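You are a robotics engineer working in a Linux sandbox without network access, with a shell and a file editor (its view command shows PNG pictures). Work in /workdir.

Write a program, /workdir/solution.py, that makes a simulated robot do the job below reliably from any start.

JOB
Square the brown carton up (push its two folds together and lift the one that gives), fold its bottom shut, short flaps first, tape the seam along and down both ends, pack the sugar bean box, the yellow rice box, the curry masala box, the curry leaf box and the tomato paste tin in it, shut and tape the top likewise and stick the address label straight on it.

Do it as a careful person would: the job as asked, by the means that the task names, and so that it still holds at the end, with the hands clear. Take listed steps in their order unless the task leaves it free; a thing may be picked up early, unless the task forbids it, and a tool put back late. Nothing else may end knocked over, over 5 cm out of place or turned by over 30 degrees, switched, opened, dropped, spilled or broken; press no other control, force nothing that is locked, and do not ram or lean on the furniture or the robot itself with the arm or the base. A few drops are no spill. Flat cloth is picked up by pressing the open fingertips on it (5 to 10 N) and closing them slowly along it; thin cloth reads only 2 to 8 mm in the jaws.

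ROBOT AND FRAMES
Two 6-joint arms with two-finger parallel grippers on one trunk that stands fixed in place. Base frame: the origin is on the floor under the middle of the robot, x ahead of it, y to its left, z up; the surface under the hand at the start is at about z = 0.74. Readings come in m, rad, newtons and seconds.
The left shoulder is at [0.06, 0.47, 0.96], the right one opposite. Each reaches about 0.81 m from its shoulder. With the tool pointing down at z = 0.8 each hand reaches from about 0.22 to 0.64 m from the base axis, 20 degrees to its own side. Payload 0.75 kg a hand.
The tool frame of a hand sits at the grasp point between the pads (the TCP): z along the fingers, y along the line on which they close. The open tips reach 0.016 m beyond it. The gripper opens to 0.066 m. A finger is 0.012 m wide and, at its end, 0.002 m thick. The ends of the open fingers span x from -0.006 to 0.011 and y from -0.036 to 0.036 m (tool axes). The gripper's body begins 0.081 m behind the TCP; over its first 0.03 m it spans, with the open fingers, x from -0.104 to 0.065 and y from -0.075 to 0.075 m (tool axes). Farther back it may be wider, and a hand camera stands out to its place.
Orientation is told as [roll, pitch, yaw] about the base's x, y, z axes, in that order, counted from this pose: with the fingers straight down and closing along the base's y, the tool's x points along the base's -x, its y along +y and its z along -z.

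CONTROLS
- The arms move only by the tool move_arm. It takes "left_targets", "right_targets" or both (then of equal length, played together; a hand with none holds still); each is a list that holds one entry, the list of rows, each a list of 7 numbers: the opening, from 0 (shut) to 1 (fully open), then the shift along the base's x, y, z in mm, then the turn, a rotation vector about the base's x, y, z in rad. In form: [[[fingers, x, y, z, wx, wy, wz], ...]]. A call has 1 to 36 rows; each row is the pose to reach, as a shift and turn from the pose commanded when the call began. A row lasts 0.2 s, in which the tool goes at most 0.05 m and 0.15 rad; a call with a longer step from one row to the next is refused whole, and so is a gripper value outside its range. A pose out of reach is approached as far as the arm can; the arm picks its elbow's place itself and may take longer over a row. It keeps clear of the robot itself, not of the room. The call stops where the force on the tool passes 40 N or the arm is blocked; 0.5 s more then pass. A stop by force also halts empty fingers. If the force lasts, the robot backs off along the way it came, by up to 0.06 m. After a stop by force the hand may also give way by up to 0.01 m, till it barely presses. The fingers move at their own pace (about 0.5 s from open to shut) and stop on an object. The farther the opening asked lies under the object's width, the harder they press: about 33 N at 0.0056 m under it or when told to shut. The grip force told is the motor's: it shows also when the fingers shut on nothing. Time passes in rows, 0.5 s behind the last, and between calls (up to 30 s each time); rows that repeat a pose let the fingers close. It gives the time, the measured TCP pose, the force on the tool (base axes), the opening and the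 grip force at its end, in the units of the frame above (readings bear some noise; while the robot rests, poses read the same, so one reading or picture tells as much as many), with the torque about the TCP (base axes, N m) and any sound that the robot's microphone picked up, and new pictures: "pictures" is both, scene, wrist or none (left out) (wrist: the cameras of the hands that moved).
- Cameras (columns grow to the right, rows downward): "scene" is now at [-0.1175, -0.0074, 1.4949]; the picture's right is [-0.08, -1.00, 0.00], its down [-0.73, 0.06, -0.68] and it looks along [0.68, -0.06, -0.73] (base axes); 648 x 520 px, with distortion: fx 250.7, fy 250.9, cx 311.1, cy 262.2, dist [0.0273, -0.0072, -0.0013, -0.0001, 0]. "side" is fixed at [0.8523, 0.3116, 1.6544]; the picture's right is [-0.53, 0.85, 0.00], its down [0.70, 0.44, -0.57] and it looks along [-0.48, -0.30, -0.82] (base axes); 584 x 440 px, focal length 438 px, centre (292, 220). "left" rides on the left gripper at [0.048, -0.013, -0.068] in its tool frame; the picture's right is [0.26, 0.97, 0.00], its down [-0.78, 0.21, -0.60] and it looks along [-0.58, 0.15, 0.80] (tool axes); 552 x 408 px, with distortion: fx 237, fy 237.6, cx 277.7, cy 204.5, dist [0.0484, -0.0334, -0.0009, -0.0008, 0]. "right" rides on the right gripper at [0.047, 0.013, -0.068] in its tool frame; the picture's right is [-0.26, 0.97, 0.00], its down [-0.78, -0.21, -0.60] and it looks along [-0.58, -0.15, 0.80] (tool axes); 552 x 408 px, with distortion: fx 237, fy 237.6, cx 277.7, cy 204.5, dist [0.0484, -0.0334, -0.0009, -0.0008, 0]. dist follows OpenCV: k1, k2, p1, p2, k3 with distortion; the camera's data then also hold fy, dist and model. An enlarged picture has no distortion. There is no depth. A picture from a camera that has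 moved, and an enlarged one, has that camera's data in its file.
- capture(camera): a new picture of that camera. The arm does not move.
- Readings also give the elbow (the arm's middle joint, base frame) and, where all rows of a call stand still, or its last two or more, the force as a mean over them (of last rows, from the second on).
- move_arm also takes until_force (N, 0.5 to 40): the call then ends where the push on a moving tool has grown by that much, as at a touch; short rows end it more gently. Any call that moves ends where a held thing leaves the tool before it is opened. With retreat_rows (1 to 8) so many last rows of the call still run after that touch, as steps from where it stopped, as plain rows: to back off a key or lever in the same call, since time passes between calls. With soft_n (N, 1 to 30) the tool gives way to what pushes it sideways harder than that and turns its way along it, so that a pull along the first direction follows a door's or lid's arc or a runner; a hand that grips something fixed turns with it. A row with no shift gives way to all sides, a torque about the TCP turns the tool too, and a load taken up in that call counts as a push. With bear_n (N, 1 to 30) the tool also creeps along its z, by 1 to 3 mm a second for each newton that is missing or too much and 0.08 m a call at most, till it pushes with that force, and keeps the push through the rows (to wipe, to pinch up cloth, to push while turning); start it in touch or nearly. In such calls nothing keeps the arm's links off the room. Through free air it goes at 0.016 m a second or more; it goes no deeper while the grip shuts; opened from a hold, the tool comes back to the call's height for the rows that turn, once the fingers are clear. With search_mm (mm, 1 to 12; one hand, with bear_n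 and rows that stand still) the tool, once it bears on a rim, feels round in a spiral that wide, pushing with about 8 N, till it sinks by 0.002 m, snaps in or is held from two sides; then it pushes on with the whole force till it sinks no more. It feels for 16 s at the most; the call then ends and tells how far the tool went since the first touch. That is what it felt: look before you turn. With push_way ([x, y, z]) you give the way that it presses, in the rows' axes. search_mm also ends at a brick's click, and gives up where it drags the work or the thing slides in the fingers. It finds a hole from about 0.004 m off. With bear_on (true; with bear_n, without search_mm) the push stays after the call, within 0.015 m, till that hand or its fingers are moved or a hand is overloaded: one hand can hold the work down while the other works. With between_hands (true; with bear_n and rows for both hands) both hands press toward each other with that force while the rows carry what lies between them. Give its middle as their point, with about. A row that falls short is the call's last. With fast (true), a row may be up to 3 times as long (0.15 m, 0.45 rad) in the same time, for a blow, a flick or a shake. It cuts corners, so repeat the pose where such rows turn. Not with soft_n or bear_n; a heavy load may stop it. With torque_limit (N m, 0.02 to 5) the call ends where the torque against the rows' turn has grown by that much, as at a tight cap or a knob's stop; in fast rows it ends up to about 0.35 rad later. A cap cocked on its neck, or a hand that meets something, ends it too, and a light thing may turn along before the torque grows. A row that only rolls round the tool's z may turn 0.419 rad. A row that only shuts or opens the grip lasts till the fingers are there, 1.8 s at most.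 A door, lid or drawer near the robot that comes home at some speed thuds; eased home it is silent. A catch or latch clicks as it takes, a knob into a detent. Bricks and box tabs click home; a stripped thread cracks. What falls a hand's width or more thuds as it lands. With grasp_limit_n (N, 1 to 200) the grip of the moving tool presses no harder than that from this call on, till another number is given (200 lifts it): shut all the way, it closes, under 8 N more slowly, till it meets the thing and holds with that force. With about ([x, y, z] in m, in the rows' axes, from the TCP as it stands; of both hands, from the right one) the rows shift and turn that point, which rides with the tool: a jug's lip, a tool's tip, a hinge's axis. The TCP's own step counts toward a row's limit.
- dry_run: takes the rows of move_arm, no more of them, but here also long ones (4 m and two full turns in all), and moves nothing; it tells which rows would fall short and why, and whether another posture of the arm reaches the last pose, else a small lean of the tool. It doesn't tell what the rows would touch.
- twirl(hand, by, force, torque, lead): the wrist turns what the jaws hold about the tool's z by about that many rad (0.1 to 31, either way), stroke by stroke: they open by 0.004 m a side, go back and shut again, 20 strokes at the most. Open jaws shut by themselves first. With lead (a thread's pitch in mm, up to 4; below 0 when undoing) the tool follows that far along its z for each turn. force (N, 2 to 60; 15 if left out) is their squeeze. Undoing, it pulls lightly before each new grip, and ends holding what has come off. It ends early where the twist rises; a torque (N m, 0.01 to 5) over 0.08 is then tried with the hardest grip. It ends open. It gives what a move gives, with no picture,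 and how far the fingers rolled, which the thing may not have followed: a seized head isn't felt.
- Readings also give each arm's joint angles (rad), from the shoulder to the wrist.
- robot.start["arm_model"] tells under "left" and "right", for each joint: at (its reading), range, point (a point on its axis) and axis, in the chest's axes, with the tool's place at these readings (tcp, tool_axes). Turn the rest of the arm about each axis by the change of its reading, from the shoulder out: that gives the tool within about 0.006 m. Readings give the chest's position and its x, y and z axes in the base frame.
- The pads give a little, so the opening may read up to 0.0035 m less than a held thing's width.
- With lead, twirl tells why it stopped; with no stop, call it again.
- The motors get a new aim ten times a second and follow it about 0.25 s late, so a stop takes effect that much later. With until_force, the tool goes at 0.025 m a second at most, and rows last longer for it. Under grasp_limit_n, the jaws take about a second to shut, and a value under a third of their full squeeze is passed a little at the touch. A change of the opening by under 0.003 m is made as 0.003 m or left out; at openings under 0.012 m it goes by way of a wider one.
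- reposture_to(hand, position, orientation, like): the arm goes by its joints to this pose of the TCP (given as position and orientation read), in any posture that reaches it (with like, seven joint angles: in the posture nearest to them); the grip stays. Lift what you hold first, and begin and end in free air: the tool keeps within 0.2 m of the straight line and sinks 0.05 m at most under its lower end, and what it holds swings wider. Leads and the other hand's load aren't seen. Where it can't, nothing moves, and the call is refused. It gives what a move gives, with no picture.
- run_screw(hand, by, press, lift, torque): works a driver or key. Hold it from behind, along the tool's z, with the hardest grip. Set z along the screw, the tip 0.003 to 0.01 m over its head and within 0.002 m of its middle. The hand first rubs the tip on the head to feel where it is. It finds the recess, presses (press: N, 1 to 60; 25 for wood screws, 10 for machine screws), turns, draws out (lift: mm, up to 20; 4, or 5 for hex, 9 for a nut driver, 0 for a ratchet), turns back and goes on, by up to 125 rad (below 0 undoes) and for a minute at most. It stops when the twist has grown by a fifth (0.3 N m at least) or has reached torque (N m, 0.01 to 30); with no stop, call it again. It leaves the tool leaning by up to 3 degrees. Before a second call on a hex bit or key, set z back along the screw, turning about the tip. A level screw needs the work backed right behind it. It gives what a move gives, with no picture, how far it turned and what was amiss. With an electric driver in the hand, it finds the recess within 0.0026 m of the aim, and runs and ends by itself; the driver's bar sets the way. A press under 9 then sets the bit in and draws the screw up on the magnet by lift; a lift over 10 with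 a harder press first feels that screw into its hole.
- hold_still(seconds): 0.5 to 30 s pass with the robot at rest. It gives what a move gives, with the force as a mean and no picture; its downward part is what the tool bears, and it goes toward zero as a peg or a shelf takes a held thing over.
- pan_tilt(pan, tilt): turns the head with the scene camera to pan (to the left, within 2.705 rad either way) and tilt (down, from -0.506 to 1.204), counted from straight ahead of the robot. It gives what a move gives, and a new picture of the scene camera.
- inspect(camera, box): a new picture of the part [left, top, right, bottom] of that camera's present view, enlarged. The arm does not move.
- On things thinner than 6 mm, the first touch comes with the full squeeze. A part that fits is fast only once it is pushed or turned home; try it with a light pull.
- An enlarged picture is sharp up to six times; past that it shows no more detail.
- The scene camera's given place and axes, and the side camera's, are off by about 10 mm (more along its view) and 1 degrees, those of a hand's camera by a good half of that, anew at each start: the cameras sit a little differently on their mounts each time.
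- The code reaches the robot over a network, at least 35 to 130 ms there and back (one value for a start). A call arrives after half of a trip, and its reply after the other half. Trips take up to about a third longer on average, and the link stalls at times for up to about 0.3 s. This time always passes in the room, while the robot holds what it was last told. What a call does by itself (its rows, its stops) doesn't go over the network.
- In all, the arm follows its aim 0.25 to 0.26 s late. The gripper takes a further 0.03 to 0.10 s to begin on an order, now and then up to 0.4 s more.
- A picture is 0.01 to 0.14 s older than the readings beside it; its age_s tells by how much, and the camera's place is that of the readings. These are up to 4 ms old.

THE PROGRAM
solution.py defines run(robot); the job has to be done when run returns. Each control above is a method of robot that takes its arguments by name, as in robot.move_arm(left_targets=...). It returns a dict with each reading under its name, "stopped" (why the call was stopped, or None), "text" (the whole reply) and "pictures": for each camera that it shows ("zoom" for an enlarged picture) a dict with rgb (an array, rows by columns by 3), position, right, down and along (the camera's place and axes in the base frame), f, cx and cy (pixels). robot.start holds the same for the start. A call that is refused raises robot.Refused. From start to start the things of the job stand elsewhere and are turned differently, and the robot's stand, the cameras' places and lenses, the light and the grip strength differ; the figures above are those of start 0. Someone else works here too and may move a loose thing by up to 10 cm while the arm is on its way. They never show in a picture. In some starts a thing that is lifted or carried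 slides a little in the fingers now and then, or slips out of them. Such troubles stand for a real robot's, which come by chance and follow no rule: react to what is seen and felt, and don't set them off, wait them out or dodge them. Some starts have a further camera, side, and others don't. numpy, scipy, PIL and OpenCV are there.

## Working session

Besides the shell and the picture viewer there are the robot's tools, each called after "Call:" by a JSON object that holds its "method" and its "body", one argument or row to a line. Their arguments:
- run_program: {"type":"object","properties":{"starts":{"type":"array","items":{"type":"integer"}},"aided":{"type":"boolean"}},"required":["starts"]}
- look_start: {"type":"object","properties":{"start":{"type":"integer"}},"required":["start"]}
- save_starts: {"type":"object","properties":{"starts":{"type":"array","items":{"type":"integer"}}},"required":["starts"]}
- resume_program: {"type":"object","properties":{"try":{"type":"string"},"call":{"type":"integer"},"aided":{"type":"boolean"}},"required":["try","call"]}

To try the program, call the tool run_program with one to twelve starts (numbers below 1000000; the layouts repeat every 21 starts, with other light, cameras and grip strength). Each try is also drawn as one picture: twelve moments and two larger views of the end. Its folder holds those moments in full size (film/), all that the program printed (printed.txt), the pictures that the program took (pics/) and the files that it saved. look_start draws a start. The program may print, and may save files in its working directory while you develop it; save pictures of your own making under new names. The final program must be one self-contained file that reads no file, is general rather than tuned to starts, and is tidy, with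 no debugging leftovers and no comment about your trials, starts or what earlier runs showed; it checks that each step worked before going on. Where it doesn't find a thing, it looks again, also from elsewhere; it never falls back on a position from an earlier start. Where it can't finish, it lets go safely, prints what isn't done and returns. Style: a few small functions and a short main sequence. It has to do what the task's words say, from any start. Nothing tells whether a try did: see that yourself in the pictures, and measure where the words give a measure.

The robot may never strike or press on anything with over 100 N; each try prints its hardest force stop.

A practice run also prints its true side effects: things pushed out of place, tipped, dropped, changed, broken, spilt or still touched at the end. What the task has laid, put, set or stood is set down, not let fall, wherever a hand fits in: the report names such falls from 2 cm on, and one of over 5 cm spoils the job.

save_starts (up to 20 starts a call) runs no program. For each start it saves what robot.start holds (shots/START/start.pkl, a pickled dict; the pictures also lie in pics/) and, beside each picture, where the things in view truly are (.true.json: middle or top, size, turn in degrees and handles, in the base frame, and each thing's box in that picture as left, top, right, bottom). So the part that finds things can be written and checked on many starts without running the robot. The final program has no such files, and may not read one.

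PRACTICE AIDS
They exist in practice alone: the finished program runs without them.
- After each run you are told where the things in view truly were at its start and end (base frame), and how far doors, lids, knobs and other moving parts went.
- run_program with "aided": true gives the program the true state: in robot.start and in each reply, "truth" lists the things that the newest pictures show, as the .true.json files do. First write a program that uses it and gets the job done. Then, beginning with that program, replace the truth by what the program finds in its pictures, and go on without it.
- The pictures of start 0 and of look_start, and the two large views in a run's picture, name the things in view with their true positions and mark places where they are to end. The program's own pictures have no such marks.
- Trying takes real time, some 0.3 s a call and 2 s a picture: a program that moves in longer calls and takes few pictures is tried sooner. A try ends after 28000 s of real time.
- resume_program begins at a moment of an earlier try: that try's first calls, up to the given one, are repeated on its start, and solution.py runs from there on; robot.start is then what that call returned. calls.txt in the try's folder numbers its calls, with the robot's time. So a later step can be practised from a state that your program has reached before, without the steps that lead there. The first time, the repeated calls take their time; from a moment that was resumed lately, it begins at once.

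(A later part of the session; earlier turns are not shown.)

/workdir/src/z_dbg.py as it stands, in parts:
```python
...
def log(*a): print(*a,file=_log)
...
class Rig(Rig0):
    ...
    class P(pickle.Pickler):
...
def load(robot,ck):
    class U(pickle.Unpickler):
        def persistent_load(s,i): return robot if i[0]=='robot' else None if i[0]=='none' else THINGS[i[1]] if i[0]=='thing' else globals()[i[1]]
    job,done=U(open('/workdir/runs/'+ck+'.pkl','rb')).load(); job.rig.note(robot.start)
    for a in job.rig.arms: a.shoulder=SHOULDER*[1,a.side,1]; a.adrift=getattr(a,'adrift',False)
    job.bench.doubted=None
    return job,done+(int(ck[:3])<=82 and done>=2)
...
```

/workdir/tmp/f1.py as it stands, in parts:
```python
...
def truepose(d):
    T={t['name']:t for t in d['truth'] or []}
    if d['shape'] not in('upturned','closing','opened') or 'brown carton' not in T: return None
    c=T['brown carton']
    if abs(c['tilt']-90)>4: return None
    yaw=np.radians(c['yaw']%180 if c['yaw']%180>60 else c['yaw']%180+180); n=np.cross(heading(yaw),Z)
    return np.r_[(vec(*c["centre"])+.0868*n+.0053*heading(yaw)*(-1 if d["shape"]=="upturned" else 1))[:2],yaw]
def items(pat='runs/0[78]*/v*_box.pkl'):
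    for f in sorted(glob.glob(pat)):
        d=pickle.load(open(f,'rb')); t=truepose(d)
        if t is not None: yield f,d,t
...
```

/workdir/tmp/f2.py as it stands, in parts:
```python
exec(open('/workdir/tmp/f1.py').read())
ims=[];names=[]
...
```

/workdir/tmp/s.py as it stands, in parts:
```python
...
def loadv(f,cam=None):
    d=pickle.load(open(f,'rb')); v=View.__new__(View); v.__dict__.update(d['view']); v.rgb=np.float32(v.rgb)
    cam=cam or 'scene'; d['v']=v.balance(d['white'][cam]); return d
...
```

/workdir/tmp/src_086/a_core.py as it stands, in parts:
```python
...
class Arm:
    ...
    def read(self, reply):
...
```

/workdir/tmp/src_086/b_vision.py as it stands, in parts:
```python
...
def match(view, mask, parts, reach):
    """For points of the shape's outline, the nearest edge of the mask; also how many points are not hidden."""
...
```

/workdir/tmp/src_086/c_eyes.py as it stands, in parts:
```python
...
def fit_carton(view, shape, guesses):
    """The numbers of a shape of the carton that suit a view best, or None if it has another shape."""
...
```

```bash
cd /workdir && cat src/g_pack.py
```

```text
# ---------------------------------------------------------------- packing

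HAND = np.concatenate([lattice((-0.035, 0.035), (-0.075, 0.075), (-0.105, -0.07)),
                       lattice((-0.104, -0.04), (-0.022, 0.022), (-0.13, -0.081)),
                       lattice((0.035, 0.065), (-0.025, 0.025), (-0.1, -0.06)),
                       lattice((-0.035, 0.035), (-0.035, 0.035), (-0.22, -0.11), step=0.03)])
FEEDER = [block((-0.036, 0.085), (-0.06, 0.06), (0, 0.075)), block((-0.057, 0), (-0.038, 0.038), (0.073, 0.077))]
GUN = [block((-0.066, 0.07), (-0.012, 0.012), (0, 0.044)), block((0.06, 0.245), (-0.048, -0.005), (0, 0.055))] + [
    block((-0.055, 0.055), (-0.023, 0.023), (0, 0.054)) @ rot(Z, a) + vec(0.124, 0.027, 0) for a in (0, 45, 90, 135)]
GUN_ROOM = block((-0.17, 0.25), (-0.07, 0.08), (0, 0.1))
WORKING_PLACE = np.array([solid((0.35, 0.25, 0.1), vec(0.362, -0.026, WORKING_YAW)), solid((0.31, 0.29, 0.1), vec(0.345, -0.025, 0))])
FLOOR = 0.0075
SLOTS = {SUGAR: (0.058, -0.005, 0, 0), RICE: (-0.012, -0.008, 0, 0.011), MASALA: (0.06, -0.003, 0.042, 0),
         LEAF: (-0.01, 0.026, 0.042, 0.014), TIN: (-0.012, -0.046, 0.042, 0.016)}


def hand_points(opening):
    """Points that fill the hand, in its tool axes."""
    fingers = [block((-0.001 - 0.4 * d, 0.005, 0.011 + 0.2 * d), (opening / 2, opening / 2 + 0.003 + 0.4 * d), (TIP - d,))
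               for d in np.arange(0, 0.08, 0.007)]
    return np.concatenate([HAND] + [finger * [1, side, 1] for finger in fingers for side in (1, -1)])


def filling(thing, pose):
    """Points that fill a thing on the table."""
    length, width, height = thing.size
    if thing.round:
        return drum(*pose[:2], width / 2, TABLE + np.linspace(0, height, 4))
    return on_table([lattice((-length / 2, length / 2), (-width / 2, width / 2), (0, height))], pose)[0]


def clearance(points, solids):
    """Least distance of points from blocks; below zero inside one."""
    edges = solids[:, [4, 2, 1]] - solids[:, :1]
    size = np.linalg.norm(edges, axis=2)
    out = np.abs((points - solids.mean(1)[:, None]) @ (edges / size[..., None]).transpose(0, 2, 1)) - size[:, None] / 2
    return (np.linalg.norm(np.maximum(out, 0), axis=2) + np.minimum(out.max(2), 0)).min()


def free_way(arm, options, solids, opening, first):
    """(room, poses) of a way down to one of the options: (cost, position, axes, held points in the tool's axes)."""
    hand = hand_points(opening)
    slopes = [0 * X] + [s * heading(a) for s in (0.15, 0.4) for a in np.arange(8) * np.pi / 4]

    def room_at(p, R, points):
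        return clearance(p + points @ R.T, solids) if arm.margin(joints_for(arm.side, p, R)) > 0.07 else -1

    ranked = sorted(((min(room_at(p, R, hand), 0.01), cost, p, R, held) for cost, p, R, held in options), key=lambda o: o[1] - o[0])
    best = (-0.02, -1, None)
    for room, cost, p, R, held in ranked[:20]:
        start, points = p - first * R[:, 2], np.r_[hand, held]
        inward = np.cross(arm.outward(p), Z)
        for lean, slope in itertools.product((0, 12, 24), slopes):
            way, least = [], room
            for t in np.linspace(0, 1, 13)[1:]:
                if least - cost > best[0] + 0.0005:
                    way.append((start + t * (0.975 - start[2]) * (Z + slope), rot(inward, lean * t) @ R))
                    least = min(least, room_at(*way[-1], points))
            if least - cost > best[0] + 0.0005:
                best = (least - cost, least, [way[-1], (start, R), (p, R)])
    return best[1:]


def carried_along(hand, before, after):
    """The pose of a hand that keeps its place on a thing whose pose on the table changes."""
    spin = about_z(after[2] - before[2])
    return vec(*after[:2], 0) + spin @ (hand[0] - vec(*before[:2], 0)), spin @ hand[1]


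def leaning(yaw, tilt, roll):
    """Tool axes closing across a heading, leant by tilt towards the heading and rolled about it."""
    a = heading(yaw)
    return rot(a, roll) @ tool(-Z - np.tan(np.radians(tilt)) * a, np.cross(a, Z))


def plan_grasp(rig, thing, pose, solids):
    """(room, way down, arm) for the better hand. A rolled hand goes down till its lower finger touches the table."""
    options, points = [], filling(thing, pose)
    for yaw, tilt, roll, off in itertools.product(pose[2] + np.radians(range(0, 360, 30 if thing.round else 180)), (10, 2, 18, 26, 40),
                                                  range(-24, 25, 6), (0,) if thing.round else (0, 0.012, -0.012)):
        level = max(0.45 * thing.size[2] - 0.0004 * abs(roll), 0.033 * np.sin(np.radians(abs(roll))) + 0.006 * np.sin(np.radians(tilt)) - 0.001)
        p, R = by_tip(vec(*pose[:2], TABLE + level) + off * heading(yaw), leaning(yaw, tilt, roll))
        cost = 0.0001 * abs(tilt - 10) + 0.006 * (tilt > 30) + 0.00001 * roll ** 2 + 0.2 * abs(off)
        options.append((cost, p, R, (points - p) @ R))
    plans = [(*free_way(arm, options, solids, JAWS, 0.55 * thing.size[2] + 0.016), arm) for arm in rig.arms]
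    return max(plans, key=lambda plan: plan[0] - 0.01 * norm(plan[2].shoulder[:2] - pose[:2]))


def plan_drop(arm, thing, held, slot, box, solids):
    """(room, way down) to set a held thing crosswise on a point in the carton."""
    options = []
    for way, tilt, roll, off in itertools.product((1, -1), (-4, 3, 10, 17), range(-20, 21, 4), (0, 0.005, -0.005, 0.01, -0.01)):
        R = leaning(box.pose[2] + way * np.pi / 2, tilt, roll)
        points = held @ R.T
        p = slot + off * box.w - vec(*points.mean(0)[:2], points[:, 2].min())
        slant = np.ptp(points[:, 2]) - thing.size[2]
        if slant < 0.028:
            options.append((0.3 * slant + 0.3 * abs(off), p, R, held))
    return free_way(arm, options, solids, min(thing.size[1] + 0.01, JAWS), 0)


class Bench:
    """What lies on the table besides the carton, and the moves that carry the goods."""

    def __init__(self, rig, eyes, gun):
        self.rig, self.eyes, self.gun = rig, eyes, gun
        self.goods, self.label, self.doubted = {}, vec(0.58, 0.28, 0), None

    def look(self):
        self.gun.seek()
        self.seek_label()
        for thing in GOODS:
            self.seek(thing)

    def seek_label(self):
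        self.label = self.eyes.seek(LABEL.name, find_label, 0.25, [vec(*self.label[:2], TABLE + FEEDER_TOP)], PLACES)

    def seek(self, thing):
        last = [vec(*self.goods[thing][:2], TABLE)] if thing in self.goods else []
        self.goods[thing] = self.eyes.seek(thing.name, thing.find, 0.25, last, PLACES)
        return self.goods[thing]

    def solids(self, parts, without):
        return np.array([*parts, STAND, *on_table(FEEDER, self.label), *on_table(GUN, self.gun.pose),
                         *(solid(thing.size, pose) for thing, pose in self.goods.items() if thing is not without)])

    def pick(self, thing, parts):
        """Take a thing off the table; gives the arm, the way it took, and the thing's points in the tool's axes.

        If the hand's camera misses it, the head looks again, and is believed if it finds it unmoved."""
        rig, pose = self.rig, self.seek(thing)
        room, way, arm = plan_grasp(rig, thing, pose, self.solids(parts, thing))
        log(thing.name, pose, arm.name, round(room, 4))  #D
        if room < 0.001:
            raise Failed(f'there is no room to grip the {thing.name}')
        rig.go(arm, grip=1.0, grasp_limit_n=200)
        rig.sweep(arm, joints_for(arm.side, *way[0]))
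        rig.go(arm, *way[1], speed=0.1, free=True)
        view = self.eyes.hand(arm)
        seen = thing.track(view, pose)
        rig.keep(view, 'hand', pose=pose, name=thing.name); log('  seen', seen, round(thing.dbg, 2)); rig.thing(thing.name)  #D
        if seen is None or moved(pose, seen, 0.06) > 0.012:
            doubted, self.doubted, seen = self.doubted, pose, pose
            if doubted is None or norm((doubted - pose)[:2]) > 0.004:
                rig.go(arm, *way[0])
                raise Failed(f'the {thing.name} was not where it had been seen')
        self.goods[thing], way = seen, [carried_along(step, pose, seen) for step in way]
        rig.go(arm, *way[1], speed=0.05)
        rig.settle(arm)
        rig.go(arm, *way[2], speed=0.05)
        rig.show('down', arm)  #D
        if arm.lag(-Z) < 0.009:
            rig.go(arm, grip=0, hold=5, grasp_limit_n=12)
        held = (filling(thing, seen) - arm.p) @ arm.R
        if not arm.holds(thing.size[1]):
            rig.move({arm: [(None, None, 1.0)] * 3 + way[1::-1]}, grasp_limit_n=200)
            raise Failed(f'the {thing.name} was not gripped')
        rig.move({arm: way[1::-1]}, speed=0.1)
        dbg_held(rig, arm, thing, held)  #D
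        return arm, way, held

    def lay(self, arm, thing, way, slide=0 * X):
        """Set the held thing down by a way, after sliding it along just above its place."""
        rig, (p, R) = self.rig, way[-1]
        rig.sweep(arm, joints_for(arm.side, *way[0]))
        dbg_held(rig, arm, thing)  #D
        if not arm.holds(thing.size[1]):
            raise Failed(f'the {thing.name} slipped')
        rig.go(arm, p + 0.007 * Z, R, speed=0.08, free=True)
        rig.settle(arm)
        rig.move({arm: [(p + slide + 0.005 * Z,), (p + slide - 0.001 * Z,)]}, speed=0.03)
        rig.show('set', arm); dbg_held(rig, arm, thing)  #D
        if not arm.holds(thing.size[1]) or arm.lag(-Z) > 0.02:
            raise Failed(f'the {thing.name} did not get to its place')
        rig.go(arm, grip=min((thing.size[1] + 0.009) / JAWS, 1), hold=3, grasp_limit_n=200)
        rig.move({arm: [(p + slide + 0.03 * Z,), way[0]]}, speed=0.08)
        rig.park(arm)

    def lay_aside(self, arm, thing, grasp, parts, needed=()):
        """Set the held thing down where it and the hand have room, out of the blocks of room that are needed."""
        pose, solids = self.goods[thing], self.solids(parts, thing)
        needed = np.array([*needed, *solids, *on_table([GUN_ROOM], self.gun.pose)])
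        alike = [at for other, at in self.goods.items() if other is not thing and other.colour == thing.colour]
        hand, best = hand_points(JAWS), (-1, pose, grasp)
        for x, y, spin in itertools.product(np.arange(0.32, 0.59, 0.02), np.arange(0.2, 0.53, 0.02), (0, 45, -45, 90)):
            goal = vec(x, -arm.side * y, pose[2] + np.radians(spin))
            end, own = carried_along(grasp, pose, goal), filling(thing, goal)
            cost = 0.02 * moved(pose, goal, 0.05) + 0.02 * any(norm((at - goal)[:2]) < 0.16 for at in alike)
            room = min(clearance(own, needed), 0.57 - np.abs(own[:, 1]).max(), 0.03)
            if room - cost > best[0] and all(arm.margin(joints_for(arm.side, end[0] + up * Z, end[1])) > 0.15 for up in (0, 0.2)):
                room = min(room, 2 * clearance(end[0] + hand @ end[1].T, solids))
                best = max(best, (room - cost, goal, end), key=lambda b: b[0])
        _, goal, (p, R) = best
        log('aside', goal, round(best[0], 3))  #D
        self.lay(arm, thing, [(p + 0.2 * Z, R), (p, R)])
        self.goods[thing] = goal

    def set_aside(self, thing, parts, needed):
        arm, way, _ = self.pick(thing, parts)
        self.lay_aside(arm, thing, way[-1], [*parts, *opened(np.r_[PACKING_POSE, -0.6, -0.6])], needed)


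def put_in(job, thing):
    bench, (along, across, up, slide) = job.bench, SLOTS[thing]
    job.see(opened, (-35, -35))
    box, parts = Box(job.carton, FLOOR), opened(job.carton)
    arm, way_back, held = bench.pick(thing, parts)
    room, way = plan_drop(arm, thing, held, box.at(along, across, up), box, np.array(parts))
    log('drop', round(room, 4))  #D
    try:
        if room < -0.003:
            raise Failed(f'there is no room to put the {thing.name} in')
        bench.lay(arm, thing, way, slide * box.m)
    except Failed:
        if arm.holds(thing.size[1]):
            job.rig.shift(arm, max(way_back[0][0][2] - arm.p[2], 0) * Z, speed=0.08)
            bench.lay_aside(arm, thing, way_back[-1], parts)
        raise
    del bench.goods[thing]


def pack(job):
    for thing in GOODS:
        job.rig.retry(lambda: put_in(job, thing), tries=5)
    dbg_packed(job)  #D
```

```bash
cd /workdir && cat > tmp/r10.py <<'E'
import re,glob,sys
out={}
for f in sorted(glob.glob('/workdir/runs/%s*/log.txt'%sys.argv[1])):
    L=open(f).read().split('\n')
    for i,l in enumerate(L):
        m=re.match(r'([a-z ]+) \[.*\] (left|right) (\S+)',l)
        if m: name,arm,gr=m[1],m[2][0],float(m[3])
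        if l.startswith('drop'):
            out.setdefault(name,[]).append((float(l.split()[1]),f.split('/')[-2][1:].replace('start','')+arm,'STOP' if any('STOP' in x for x in L[i+1:i+2]) else ''))
for k,v in out.items(): print(k,len(v),' '.join(f'{a*1000:.1f}({b}{c})' for a,b,c in sorted(v) if a<.007 or c), 'median',sorted(v)[len(v)//2][0])
E
python3 tmp/r10.py '0[78]'; grep -B8 -A6 "^\[460\]" runs/086_start46/log.txt | cut -c1-170; echo; awk '/^  650 /{f=1} f' runs/086_start46/log.txt | grep -v "^  6" | cut -c1-190 | head -50
```

```text
sugar bean box 26 -1.7(86_57lSTOP) median 0.0096
yellow rice box 25  median 0.01
curry masala box 24 -1.6(86_46lSTOP) median 0.01
curry leaf box 23  median 0.01
tomato paste tin 23  median 0.01
[440] set l p[ 0.393 -0.039  0.79 ] dp[4 0 6] dR[-0.5 -0.5 -0.1] f[ 7 -8 13] w0.0554 q[ 1.   1.   0.8  0.1  1.1 -1. ]
see opened [ 0.3862 -0.0291] [159.1 -35.1 -32.4] 1.71 
[444]  ftf=-35 ktf=-33 ltf=-0 rtf=0 ([0.36, -0.11, 0.792], 159.0, 90)
curry masala box [0.588  0.072  1.2199] left 0.005
  seen [0.5858 0.0753 1.2143] 0.71
[452] curry masala box [[0.588, 0.07, 0.755], 70.0, 0]
[456] down l p[0.587 0.091 0.77 ] dp[1 0 2] dR[-0.3 -0.4  0.4] f[-10   6   3] w0.0656 q[ 0.5  1.1  0.8  0.5  0.9 -1.8]
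drop -0.0016
[460]  STOP stopped in row 9 (left hand): the force on the tool passed its limit at 48 N (the readings are from after the stop); the commanded
aside [0.5    0.2    2.7851] 0.027
[466] set l p[0.487 0.198 0.771] dp[ 3 -2  4] dR[-0.5 -0.3 -0. ] f[-5  4  6] w0.0528 q[ 0.7  0.7  1.7 -0.9  0.6  1. ]
[469] TROUBLE stopped in row 9 (left hand): the force on the tool passed its limit at 48 N (the readings are from after the  put_in:1961 lay:1917
[469]  l p[0.335 0.419 1.049] dp[ 5 -1 -1] dR[ 0.5 -0.3 -0. ] f[ 5 -1  2] w0.0586 q[ 0.2 -0.3  1.9 -0.   1.5  0.2]
[469]  r p[ 0.33  -0.42   1.051] dp[0 0 1] dR[ 0.  -0.2  0.2] f[-1  0  0] w0.0333 q[ 0.2 -0.3  1.9 -0.   1.5  0.2]
[470]  ftf=-35 ktf=-29 ltf=-0 rtf=-1 ([0.36, -0.11, 0.792], 159.0, 90)

[672]  text: ['heard: snap, rip']
[674]  text: ['heard: snap']
[679]  STOP stopped in row 5 (right hand): the arm was blocked; the commanded pose is now the measured one
[680]  STOP stopped in row 5 (right hand): the arm was blocked; the commanded pose is now the measured one
[681]  STOP stopped in row 4 (right hand): the force on the tool passed its limit at 40 N (the readings are from after the stop); the commande
[682]  STOP stopped in row 4 (right hand): the force on the tool passed its limit at 40 N (the readings are from after the stop); the commande
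see closing [ 0.46   -0.0819] [152.9  88.9  87.1] 1.73 (0, 0.07, 0)
[693]  fbf=90 ftf=90 ltf=91 rtf=90 ([0.426, -0.162, 0.792], 152.0, 90)
tape 1 [0.26, 0.26, 0.26, 0.26, 0.26, 0.25, 0.27]
tape -1 [0.22, 0.27, 0.23, 0.22, 0.21, 0.09, 0.24]
checkpoint 698 taping the top 1254 cpu 59
see closing [ 0.4604 -0.0819] [153.   85.1  88.6] 1.67 
[699]  fbf=90 ftf=90 ltf=91 lw=88 rtf=90 ([0.426, -0.162, 0.792], 152.0, 90)
(0, 1, 30) (array([0.133, 0.024, 0.009, 0.127, 0.045, 0.01 ]), np.float64(0.42))
[709] shut l p[0.507 0.294 0.821] dp[1 0 1] dR[ 0.  -0.2  0.1] f[-8  4  7] w0.0 q[ 0.7  0.7  2.1 -2.1  1.2  1.3]
label [ 0.4 -0.8] [-0.1  0.  12.8  3.4] 0.88
[718] label [[0.492, -0.052, 0.923], -117.0, 43]
[720] laid l p[ 0.429 -0.024  0.864] dp[-1  1 -2] dR[0.4 0.2 0.1] f[0 1 2] w0.0 q[ 1.1  0.7  1.6 -1.7  0.5  0.5]
[720] label [[0.479, -0.046, 0.855], -117.0, 2]
[722] pat r p[ 0.497 -0.062  0.861] dp[1 2 7] dR[ 0.6 -0.5  0.5] f[ 0  0 13] w0.0419 q[0.7 0.8 1.  0.1 1.1 2.7]
[722] label [[0.479, -0.045, 0.854], -117.0, 0]
[728] pat r p[ 0.455 -0.04   0.861] dp[1 2 7] dR[ 0.5 -0.6  0.6] f[ 1  0 14] w0.0419 q[0.8 0.7 1.1 0.1 1.  2.8]
[728] label [[0.477, -0.044, 0.845], -117.0, 0]
see closing [ 0.4603 -0.0813] [153.2  85.   88.5] 1.62 
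[731]  fbf=90 ftf=90 ltf=91 lw=88 rtf=90 ([0.426, -0.161, 0.792], 153.0, 90)
label at (array([0.0016, 0.0404]), np.float64(-0.1)) 1.0
[732] label [[0.477, -0.044, 0.845], -117.0, 0]
checkpoint 733 sticking the label on 1327 cpu 60
gun lies [ 0.2385  0.1694 -1.1012] -1 home [ 0.2957 -0.4483  0.1622]
[743] gun [[0.263, 0.104, 0.801], -51.0, 28]
[746]  text: ["right hand : row 6 (row 6: the arm would meet the robot's body; short by 0.016 m and 0.0 rad)"]
[747]  text: ["right hand : row 1 (row 1: the arm would meet the robot's body; short by 0.036 m and 0.052 rad)"]
[747] TROUBLE a pose was out of reach bring_home:1458 bring:1450 turn_over:1443 lead_by_handle:1424 pinch:420
[747]  l p[0.331 0.42  1.049] dp[ 1  0 -1] dR[0.  0.3 0.1] f[ 1  0 -1] w0.0131 q[ 0.2 -0.3  1.9  0.   1.5  0.2]
[747]  r p[0.222 0.176 0.882] dp[0 0 0] dR[0. 0. 0.] f[  0 -10  28] w0.0509 q[ 1.3  0.7  1.3  0.   0.2 -0.7]
[748]  ftf=90 kbf=90 ktf=90 kw=92 rbf=90 rtf=90 rw=88 ([0.426, -0.161, 0.792], 153.0, 90)
gun lies [ 0.2391  0.1686 -1.1502] -1 home [ 0.2957 -0.4483  0.1622]
[755] gun [[0.262, 0.101, 0.801], -54.0, 28]
[758]  text: ["right hand : row 6 (row 6: the arm would meet the robot's body; short by 0.011 m and 0.0 rad)"]
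[759]  text: ["right hand : row 1 (row 1: the arm would meet the robot's body; short by 0.034 m and 0.052 rad)"]
[760]  text: ["right hand : row 1 (row 1: the arm would meet the robot's body; short by 0.043 m and 0.052 rad)"]
[760] TROUBLE a pose was out of reach bring_home:1458 bring:1450 turn_over:1443 lead_by_handle:1424 pinch:420
[760]  l p[0.331 0.42  1.05 ] dp[1 0 0] dR[-0.   0.2  0.1] f[1 0 0] w0.0131 q[ 0.2 -0.3  1.9  0.   1.5  0.2]
[760]  r p[0.226 0.178 0.88 ] dp[0 0 0] dR[0. 0. 0.] f[ 2 -7 30] w0.0506 q[ 1.3  0.7  1.3  0.   0.2 -0.7]
[761]  fbf=90 ftf=90 kbf=90 ktf=90 kw=92 rtf=90 rw=88 ([0.426, -0.161, 0.792], 153.0, 90)
[763]  text: ['heard: snap']
gun lies [ 0.2373  0.16   -1.3604] -1 home [ 0.2957 -0.4483  0.1622]
[768] gun [[0.248, 0.084, 0.8], -67.0, 27]
[771]  text: ["right hand : row 6 (row 6: the arm would meet the robot's body; short by 0.005 m and 0.0 rad)"]
[772]  text: ["right hand : row 1 (row 1: the arm would meet the robot's body; short by 0.031 m and 0.052 rad)"]
```

```bash
cd /workdir && cat tmp/f1.py; cat > tmp/f6.py <<'E'
exec(open('/workdir/tmp/s.py').read())
rows=[]
for f in sorted(glob.glob('/workdir/runs/0[78]*/v*_box.pkl')):
    d=pickle.load(open(f,'rb'))
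    if d['shape'] not in('upturned','closing') or not d['truth']: continue
    if d['view']['size'][0]<600: continue
    w='bottom' if d['shape']=='upturned' else 'top'
    A={t['name'].split()[2]:t['now'] for t in d['truth'] if 'now' in t and w+' flap' in t['name']}
    s=[A[k] for k in('left','right') if k in A]; l=[A[k] for k in('front','back') if k in A]
    x=np.degrees(d['x'][3:]); rows.append((f,d['shape'],x,s,l))
pickle.dump(rows,open('/workdir/tmp/rows.pkl','wb'))
bad=[r for r in rows if (r[3] and max(r[4] or [0])<30 and abs(np.mean(r[3])-r[2][0])>18) or (r[4] and abs(np.mean(r[4])-r[2][1])>15)]
print(len(rows),len(bad))
for r in bad: print(r[0][14:],r[1],r[2].round(),np.round(r[3]),np.round(r[4]))
E
python3 tmp/f6.py; python3 mont.py 086_start58 './fit319.png,./fit333.png' 2 648
```

```text
exec(open('/workdir/tmp/s.py').read())
import time
def truepose(d):
    T={t['name']:t for t in d['truth'] or []}
    if d['shape'] not in('upturned','closing','opened') or 'brown carton' not in T: return None
    c=T['brown carton']
    if abs(c['tilt']-90)>4: return None
    yaw=np.radians(c['yaw']%180 if c['yaw']%180>60 else c['yaw']%180+180); n=np.cross(heading(yaw),Z)
    return np.r_[(vec(*c["centre"])+.0868*n+.0053*heading(yaw)*(-1 if d["shape"]=="upturned" else 1))[:2],yaw]
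def items(pat='runs/0[78]*/v*_box.pkl'):
    for f in sorted(glob.glob(pat)):
        d=pickle.load(open(f,'rb')); t=truepose(d)
        if t is not None: yield f,d,t
if __name__=='__main__' and sys.argv[0].endswith('f1.py'):
    by={}
    for f,d,t in items(): by.setdefault(f.split('/')[1],[]).append((f,d['shape'],d['x'],t))
    for run,L in by.items():
        E=np.array([x[:3]-t for _,_,x,t in L]); m=np.median(E,0); E=E-m
        print(run,len(L),(m*[1000,1000,57.3]).round(),' '.join(f"{f.split('/')[-1][1:4]}{s[0]}{(e*[1000,1000,57.3]).round().astype(int)}" for (f,s,x,t),e in zip(L,E) if norm(e*[1,1,.12])>.0065))
373 39
074_start9/v321_box.pkl upturned [91. 56.] [90. 93.] [90. 90.]
074_start9/v333_box.pkl upturned [91. 57.] [90. 93.] [90. 90.]
074_start9/v401_box.pkl upturned [91. 56.] [90. 93.] [90. 90.]
074_start9/v413_box.pkl upturned [91. 57.] [90. 93.] [90. 90.]
080_start30/v224_box.pkl upturned [87. 15.] [90. 92.] [90. 90.]
080_start36/v152_box.pkl upturned [70.  4.] [ 0. -1.] [0. 0.]
080_start36/v157_box.pkl upturned [69.  0.] [ 0. -1.] [0. 0.]
080_start36/v162_box.pkl upturned [ 70. -12.] [ 0. -1.] [0. 0.]
080_start39/v270_box.pkl upturned [97. 12.] [88. 89.] [52. 53.]
082_start41/v174_box.pkl upturned [75. -1.] [48.] [-1. -1.]
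082_start41/v176_box.pkl upturned [78. -2.] [48.] [-1. -1.]
082_start46/v152_box.pkl upturned [98.  1.] [56. 99.] [0. 0.]
082_start46/v153_box.pkl upturned [97.  1.] [56. 99.] [0. 0.]
082_start46/v169_box.pkl upturned [105.   2.] [56. 98.] [2. 1.]
082_start46/v186_box.pkl upturned [102.   2.] [56.] [1. 1.]
082_start60/v163_box.pkl upturned [50. -0.] [97. 98.] [-1. -2.]
082_start60/v165_box.pkl upturned [77. -0.] [97. 98.] [-1. -2.]
086_start41/v185_box.pkl upturned [-1.  1.] [ 0. -0.] [-46.  -1.]
086_start41/v186_box.pkl upturned [-1.  1.] [ 0. -0.] [-46.  -1.]
086_start41/v198_box.pkl upturned [91. -2.] [96. 97.] [-46.  -1.]
086_start41/v199_box.pkl upturned [93. -2.] [96. 97.] [-46.  -1.]
086_start41/v209_box.pkl upturned [90. 76.] [89. 91.] [-46.   0.]
086_start41/v254_box.pkl upturned [90. -5.] [88. 90.] [-46.  -2.]
086_start41/v256_box.pkl upturned [93. -5.] [88. 90.] [-46.  -2.]
086_start48/v169_box.pkl upturned [91. 77.] [92. 91.] [52. 49.]
086_start58/v245_box.pkl upturned [92. 77.] [92. 91.] [51. 47.]
086_start58/v319_box.pkl upturned [88. 60.] [92. 91.] [90. 90.]
086_start58/v321_box.pkl upturned [92. 61.] [92. 91.] [90. 90.]
086_start58/v333_box.pkl upturned [92. 61.] [92. 91.] [90. 90.]
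086_start63/v199_box.pkl upturned [48.  1.] [ 99. 100.] [-1. -1.]
086_start63/v201_box.pkl upturned [74. -1.] [ 99. 100.] [-1. -1.]
086_start63/v222_box.pkl upturned [88. 77.] [93. 92.] [50. 43.]
086_start66/v162_box.pkl upturned [45. -0.] [92. 95.] [-1. -2.]
086_start66/v164_box.pkl upturned [71. -0.] [92. 95.] [-1. -2.]
086_start66/v174_box.pkl upturned [45. -0.] [100. 101.] [-1. -1.]
086_start66/v176_box.pkl upturned [70. -0.] [100. 101.] [-1. -1.]
086_start66/v186_box.pkl upturned [43. -0.] [100. 101.] [-1. -1.]
086_start68/v172_box.pkl upturned [90. 76.] [92. 90.] [50. 48.]
088_start48/v169_box.pkl upturned [90. 65.] [92. 91.] [52. 49.]
/workdir/runs/086_start58 2
```

View /workdir/tmp/m.png

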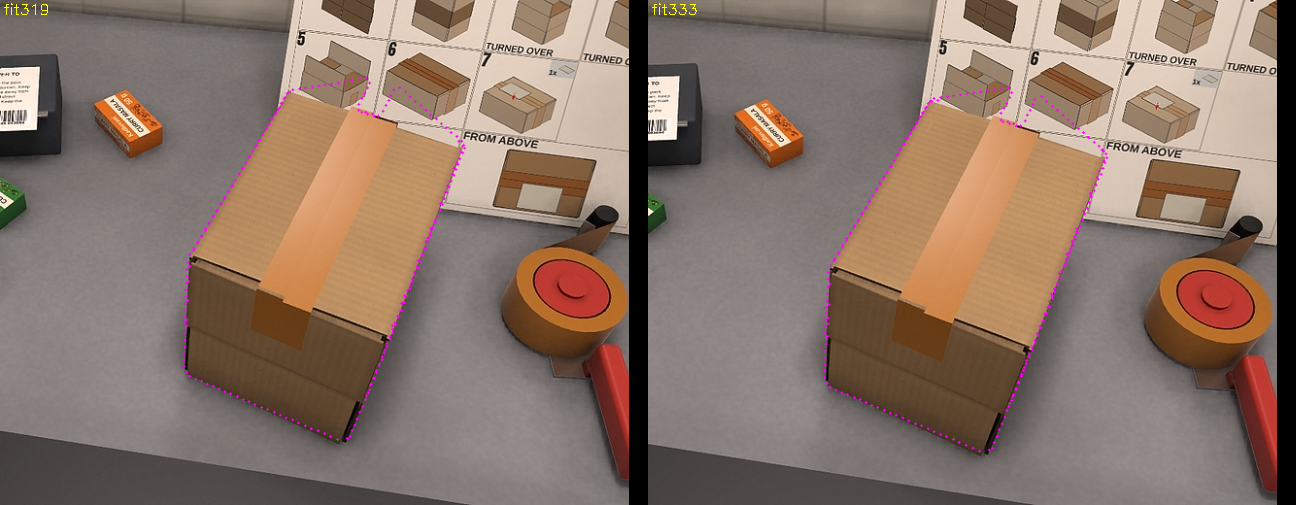

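```bash
cd /workdir && nproc && cat > tmp/f7.py <<'E'
exec(open('/workdir/tmp/f1.py').read().split("if __name__")[0])
import multiprocessing as mp
cv2.setNumThreads(1)
old=card_mask
def m1(view):
    paper=(view.saturation<0.22)&(view.value>1.1)
    return old(view)&~paper
def m2(view):
    paper=(view.saturation<0.22)&(view.value>0.8)
    return old(view)&~paper
MASKS=dict(old=old,m1=m1,m2=m2)
def work(a):
    global card_mask
    f,name=a; card_mask=MASKS[name]
    d=loadv(f); v=d['v']; t=truepose(d); sh=globals()[d['shape']]
    w='bottom' if d['shape']=='upturned' else 'top'
    A={k['name'].split()[2]:k['now'] for k in d['truth'] if 'now' in k and w+' flap' in k['name']}
    s=[A[k] for k in('left','right') if k in A]; l=[A[k] for k in('front','back') if k in A]
    if not l or np.ptp(l)>20 or (s and np.ptp(s)>20): return None
    s,l=np.mean(s or [90]),np.mean(l)
    G=[(-35,-35)] if d['shape']=='opened' else [(0,0),(70,0)] if s<45 else [(95,0),(45,0),(95,55)] if l<30 else [(95,55),(95,15),(90,85)] if l<75 else [(90,90),(90,55)]
    rs=np.random.RandomState(hash(f)%1000); x=fit_carton(v,sh,[np.r_[t+rs.randn(3)*[.006,.006,.03],np.radians(k)] for k in G])
    if x is None: return f,None,None
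    e=0 if d['shape']=='opened' else np.degrees(x[3])-s if l<30 else np.degrees(x[4])-l
    return f,x[:3]-t,e
if __name__=='__main__':
    fs=[f for f,d,t in items(sys.argv[1]) if d['view']['size'][0]>600]
    for name in sys.argv[2:]:
        with mp.Pool(os.cpu_count()) as P: R=[r for r in P.map(work,[(f,name) for f in fs]) if r]
        by={}
        for f,e,a in R:
            if e is not None: by.setdefault(f.split('/')[1],[]).append(e)
        E=np.array([e-np.median(by[f.split('/')[1]],0) for f,e,a in R if e is not None])*[1000,1000,57.3]
        print(name,len(R),'none',[f[5:] for f,e,a in R if e is None],'rms',np.sqrt((E**2).mean(0)).round(2),'max',np.abs(E).max(0).round(1),'mean',(np.mean([e for f,e,a in R if e is not None],0)*[1000,1000,57.3]).round(1))
        print('  angle',' '.join(f"{f.split('/')[1][1:].replace('start','')}/{f.split('/')[-1][1:4]}:{a:.0f}" for f,e,a in R if e is not None and abs(a)>14))
E
time PYTHONHASHSEED=0 timeout 570 python3 tmp/f7.py 'runs/08[0-6]*/v*_box.pkl' old m1 m2
```

```text
2
old 370 none ['080_start36/v152_box.pkl', '080_start36/v157_box.pkl', '080_start36/v162_box.pkl', '082_start41/v155_box.pkl'] rms [2.7  1.45 0.45] max [23.1 10.5  2.7] mean [-0.9  1.3  0.3]
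  angle 80_40/150:32 82_46/186:40 82_51/184:-54 82_51/185:-54 82_51/260:-37 82_51/267:-36 82_52/153:-58 82_52/154:-54 82_52/164:19 82_52/229:-26 82_52/236:-25 82_56/152:29 82_58/219:-48 82_60/163:-52 82_60/165:-62 82_60/175:-64 82_60/257:-40 86_48/169:29 86_58/235:-54 86_58/245:27 86_58/319:-30 86_58/321:-29 86_58/333:-30 86_59/297:-19 86_63/201:-54 86_63/222:30 86_66/162:-61 86_66/164:-61 86_66/174:-66 86_66/176:-56 86_66/186:-64 86_68/162:-57 86_68/172:27
m1 370 none ['080_start36/v152_box.pkl', '080_start36/v157_box.pkl', '080_start36/v162_box.pkl', '082_start41/v155_box.pkl'] rms [2.63 1.42 0.42] max [23.1 10.5  1.9] mean [-1.1  1.3  0.3]
  angle 82_46/186:41 82_51/184:-54 82_51/185:-55 82_51/260:-37 82_51/267:-36 82_58/219:-47 82_60/165:-47 86_58/245:27 86_59/290:-21 86_66/162:-47 86_66/164:-47 86_66/174:-54 86_66/176:-63 86_68/172:27
m2 370 none ['080_start36/v152_box.pkl', '080_start36/v157_box.pkl', '080_start36/v162_box.pkl', '082_start41/v155_box.pkl'] rms [2.66 1.42 0.42] max [23.1 10.5  1.9] mean [-1.1  1.3  0.3]
  angle 80_39/185:-51 80_40/140:-54 82_41/174:15 82_46/186:42 82_51/184:-56 82_51/185:-55 82_51/260:-37 82_51/267:-36 82_58/219:-47 82_58/220:-47 86_58/245:28 86_59/290:-21 86_59/297:-21 86_64/180:33 86_66/162:-47 86_66/164:-47 86_66/174:-54 86_68/172:26
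real	4m55.647s
user	9m0.611s
sys	0m10.069s
```

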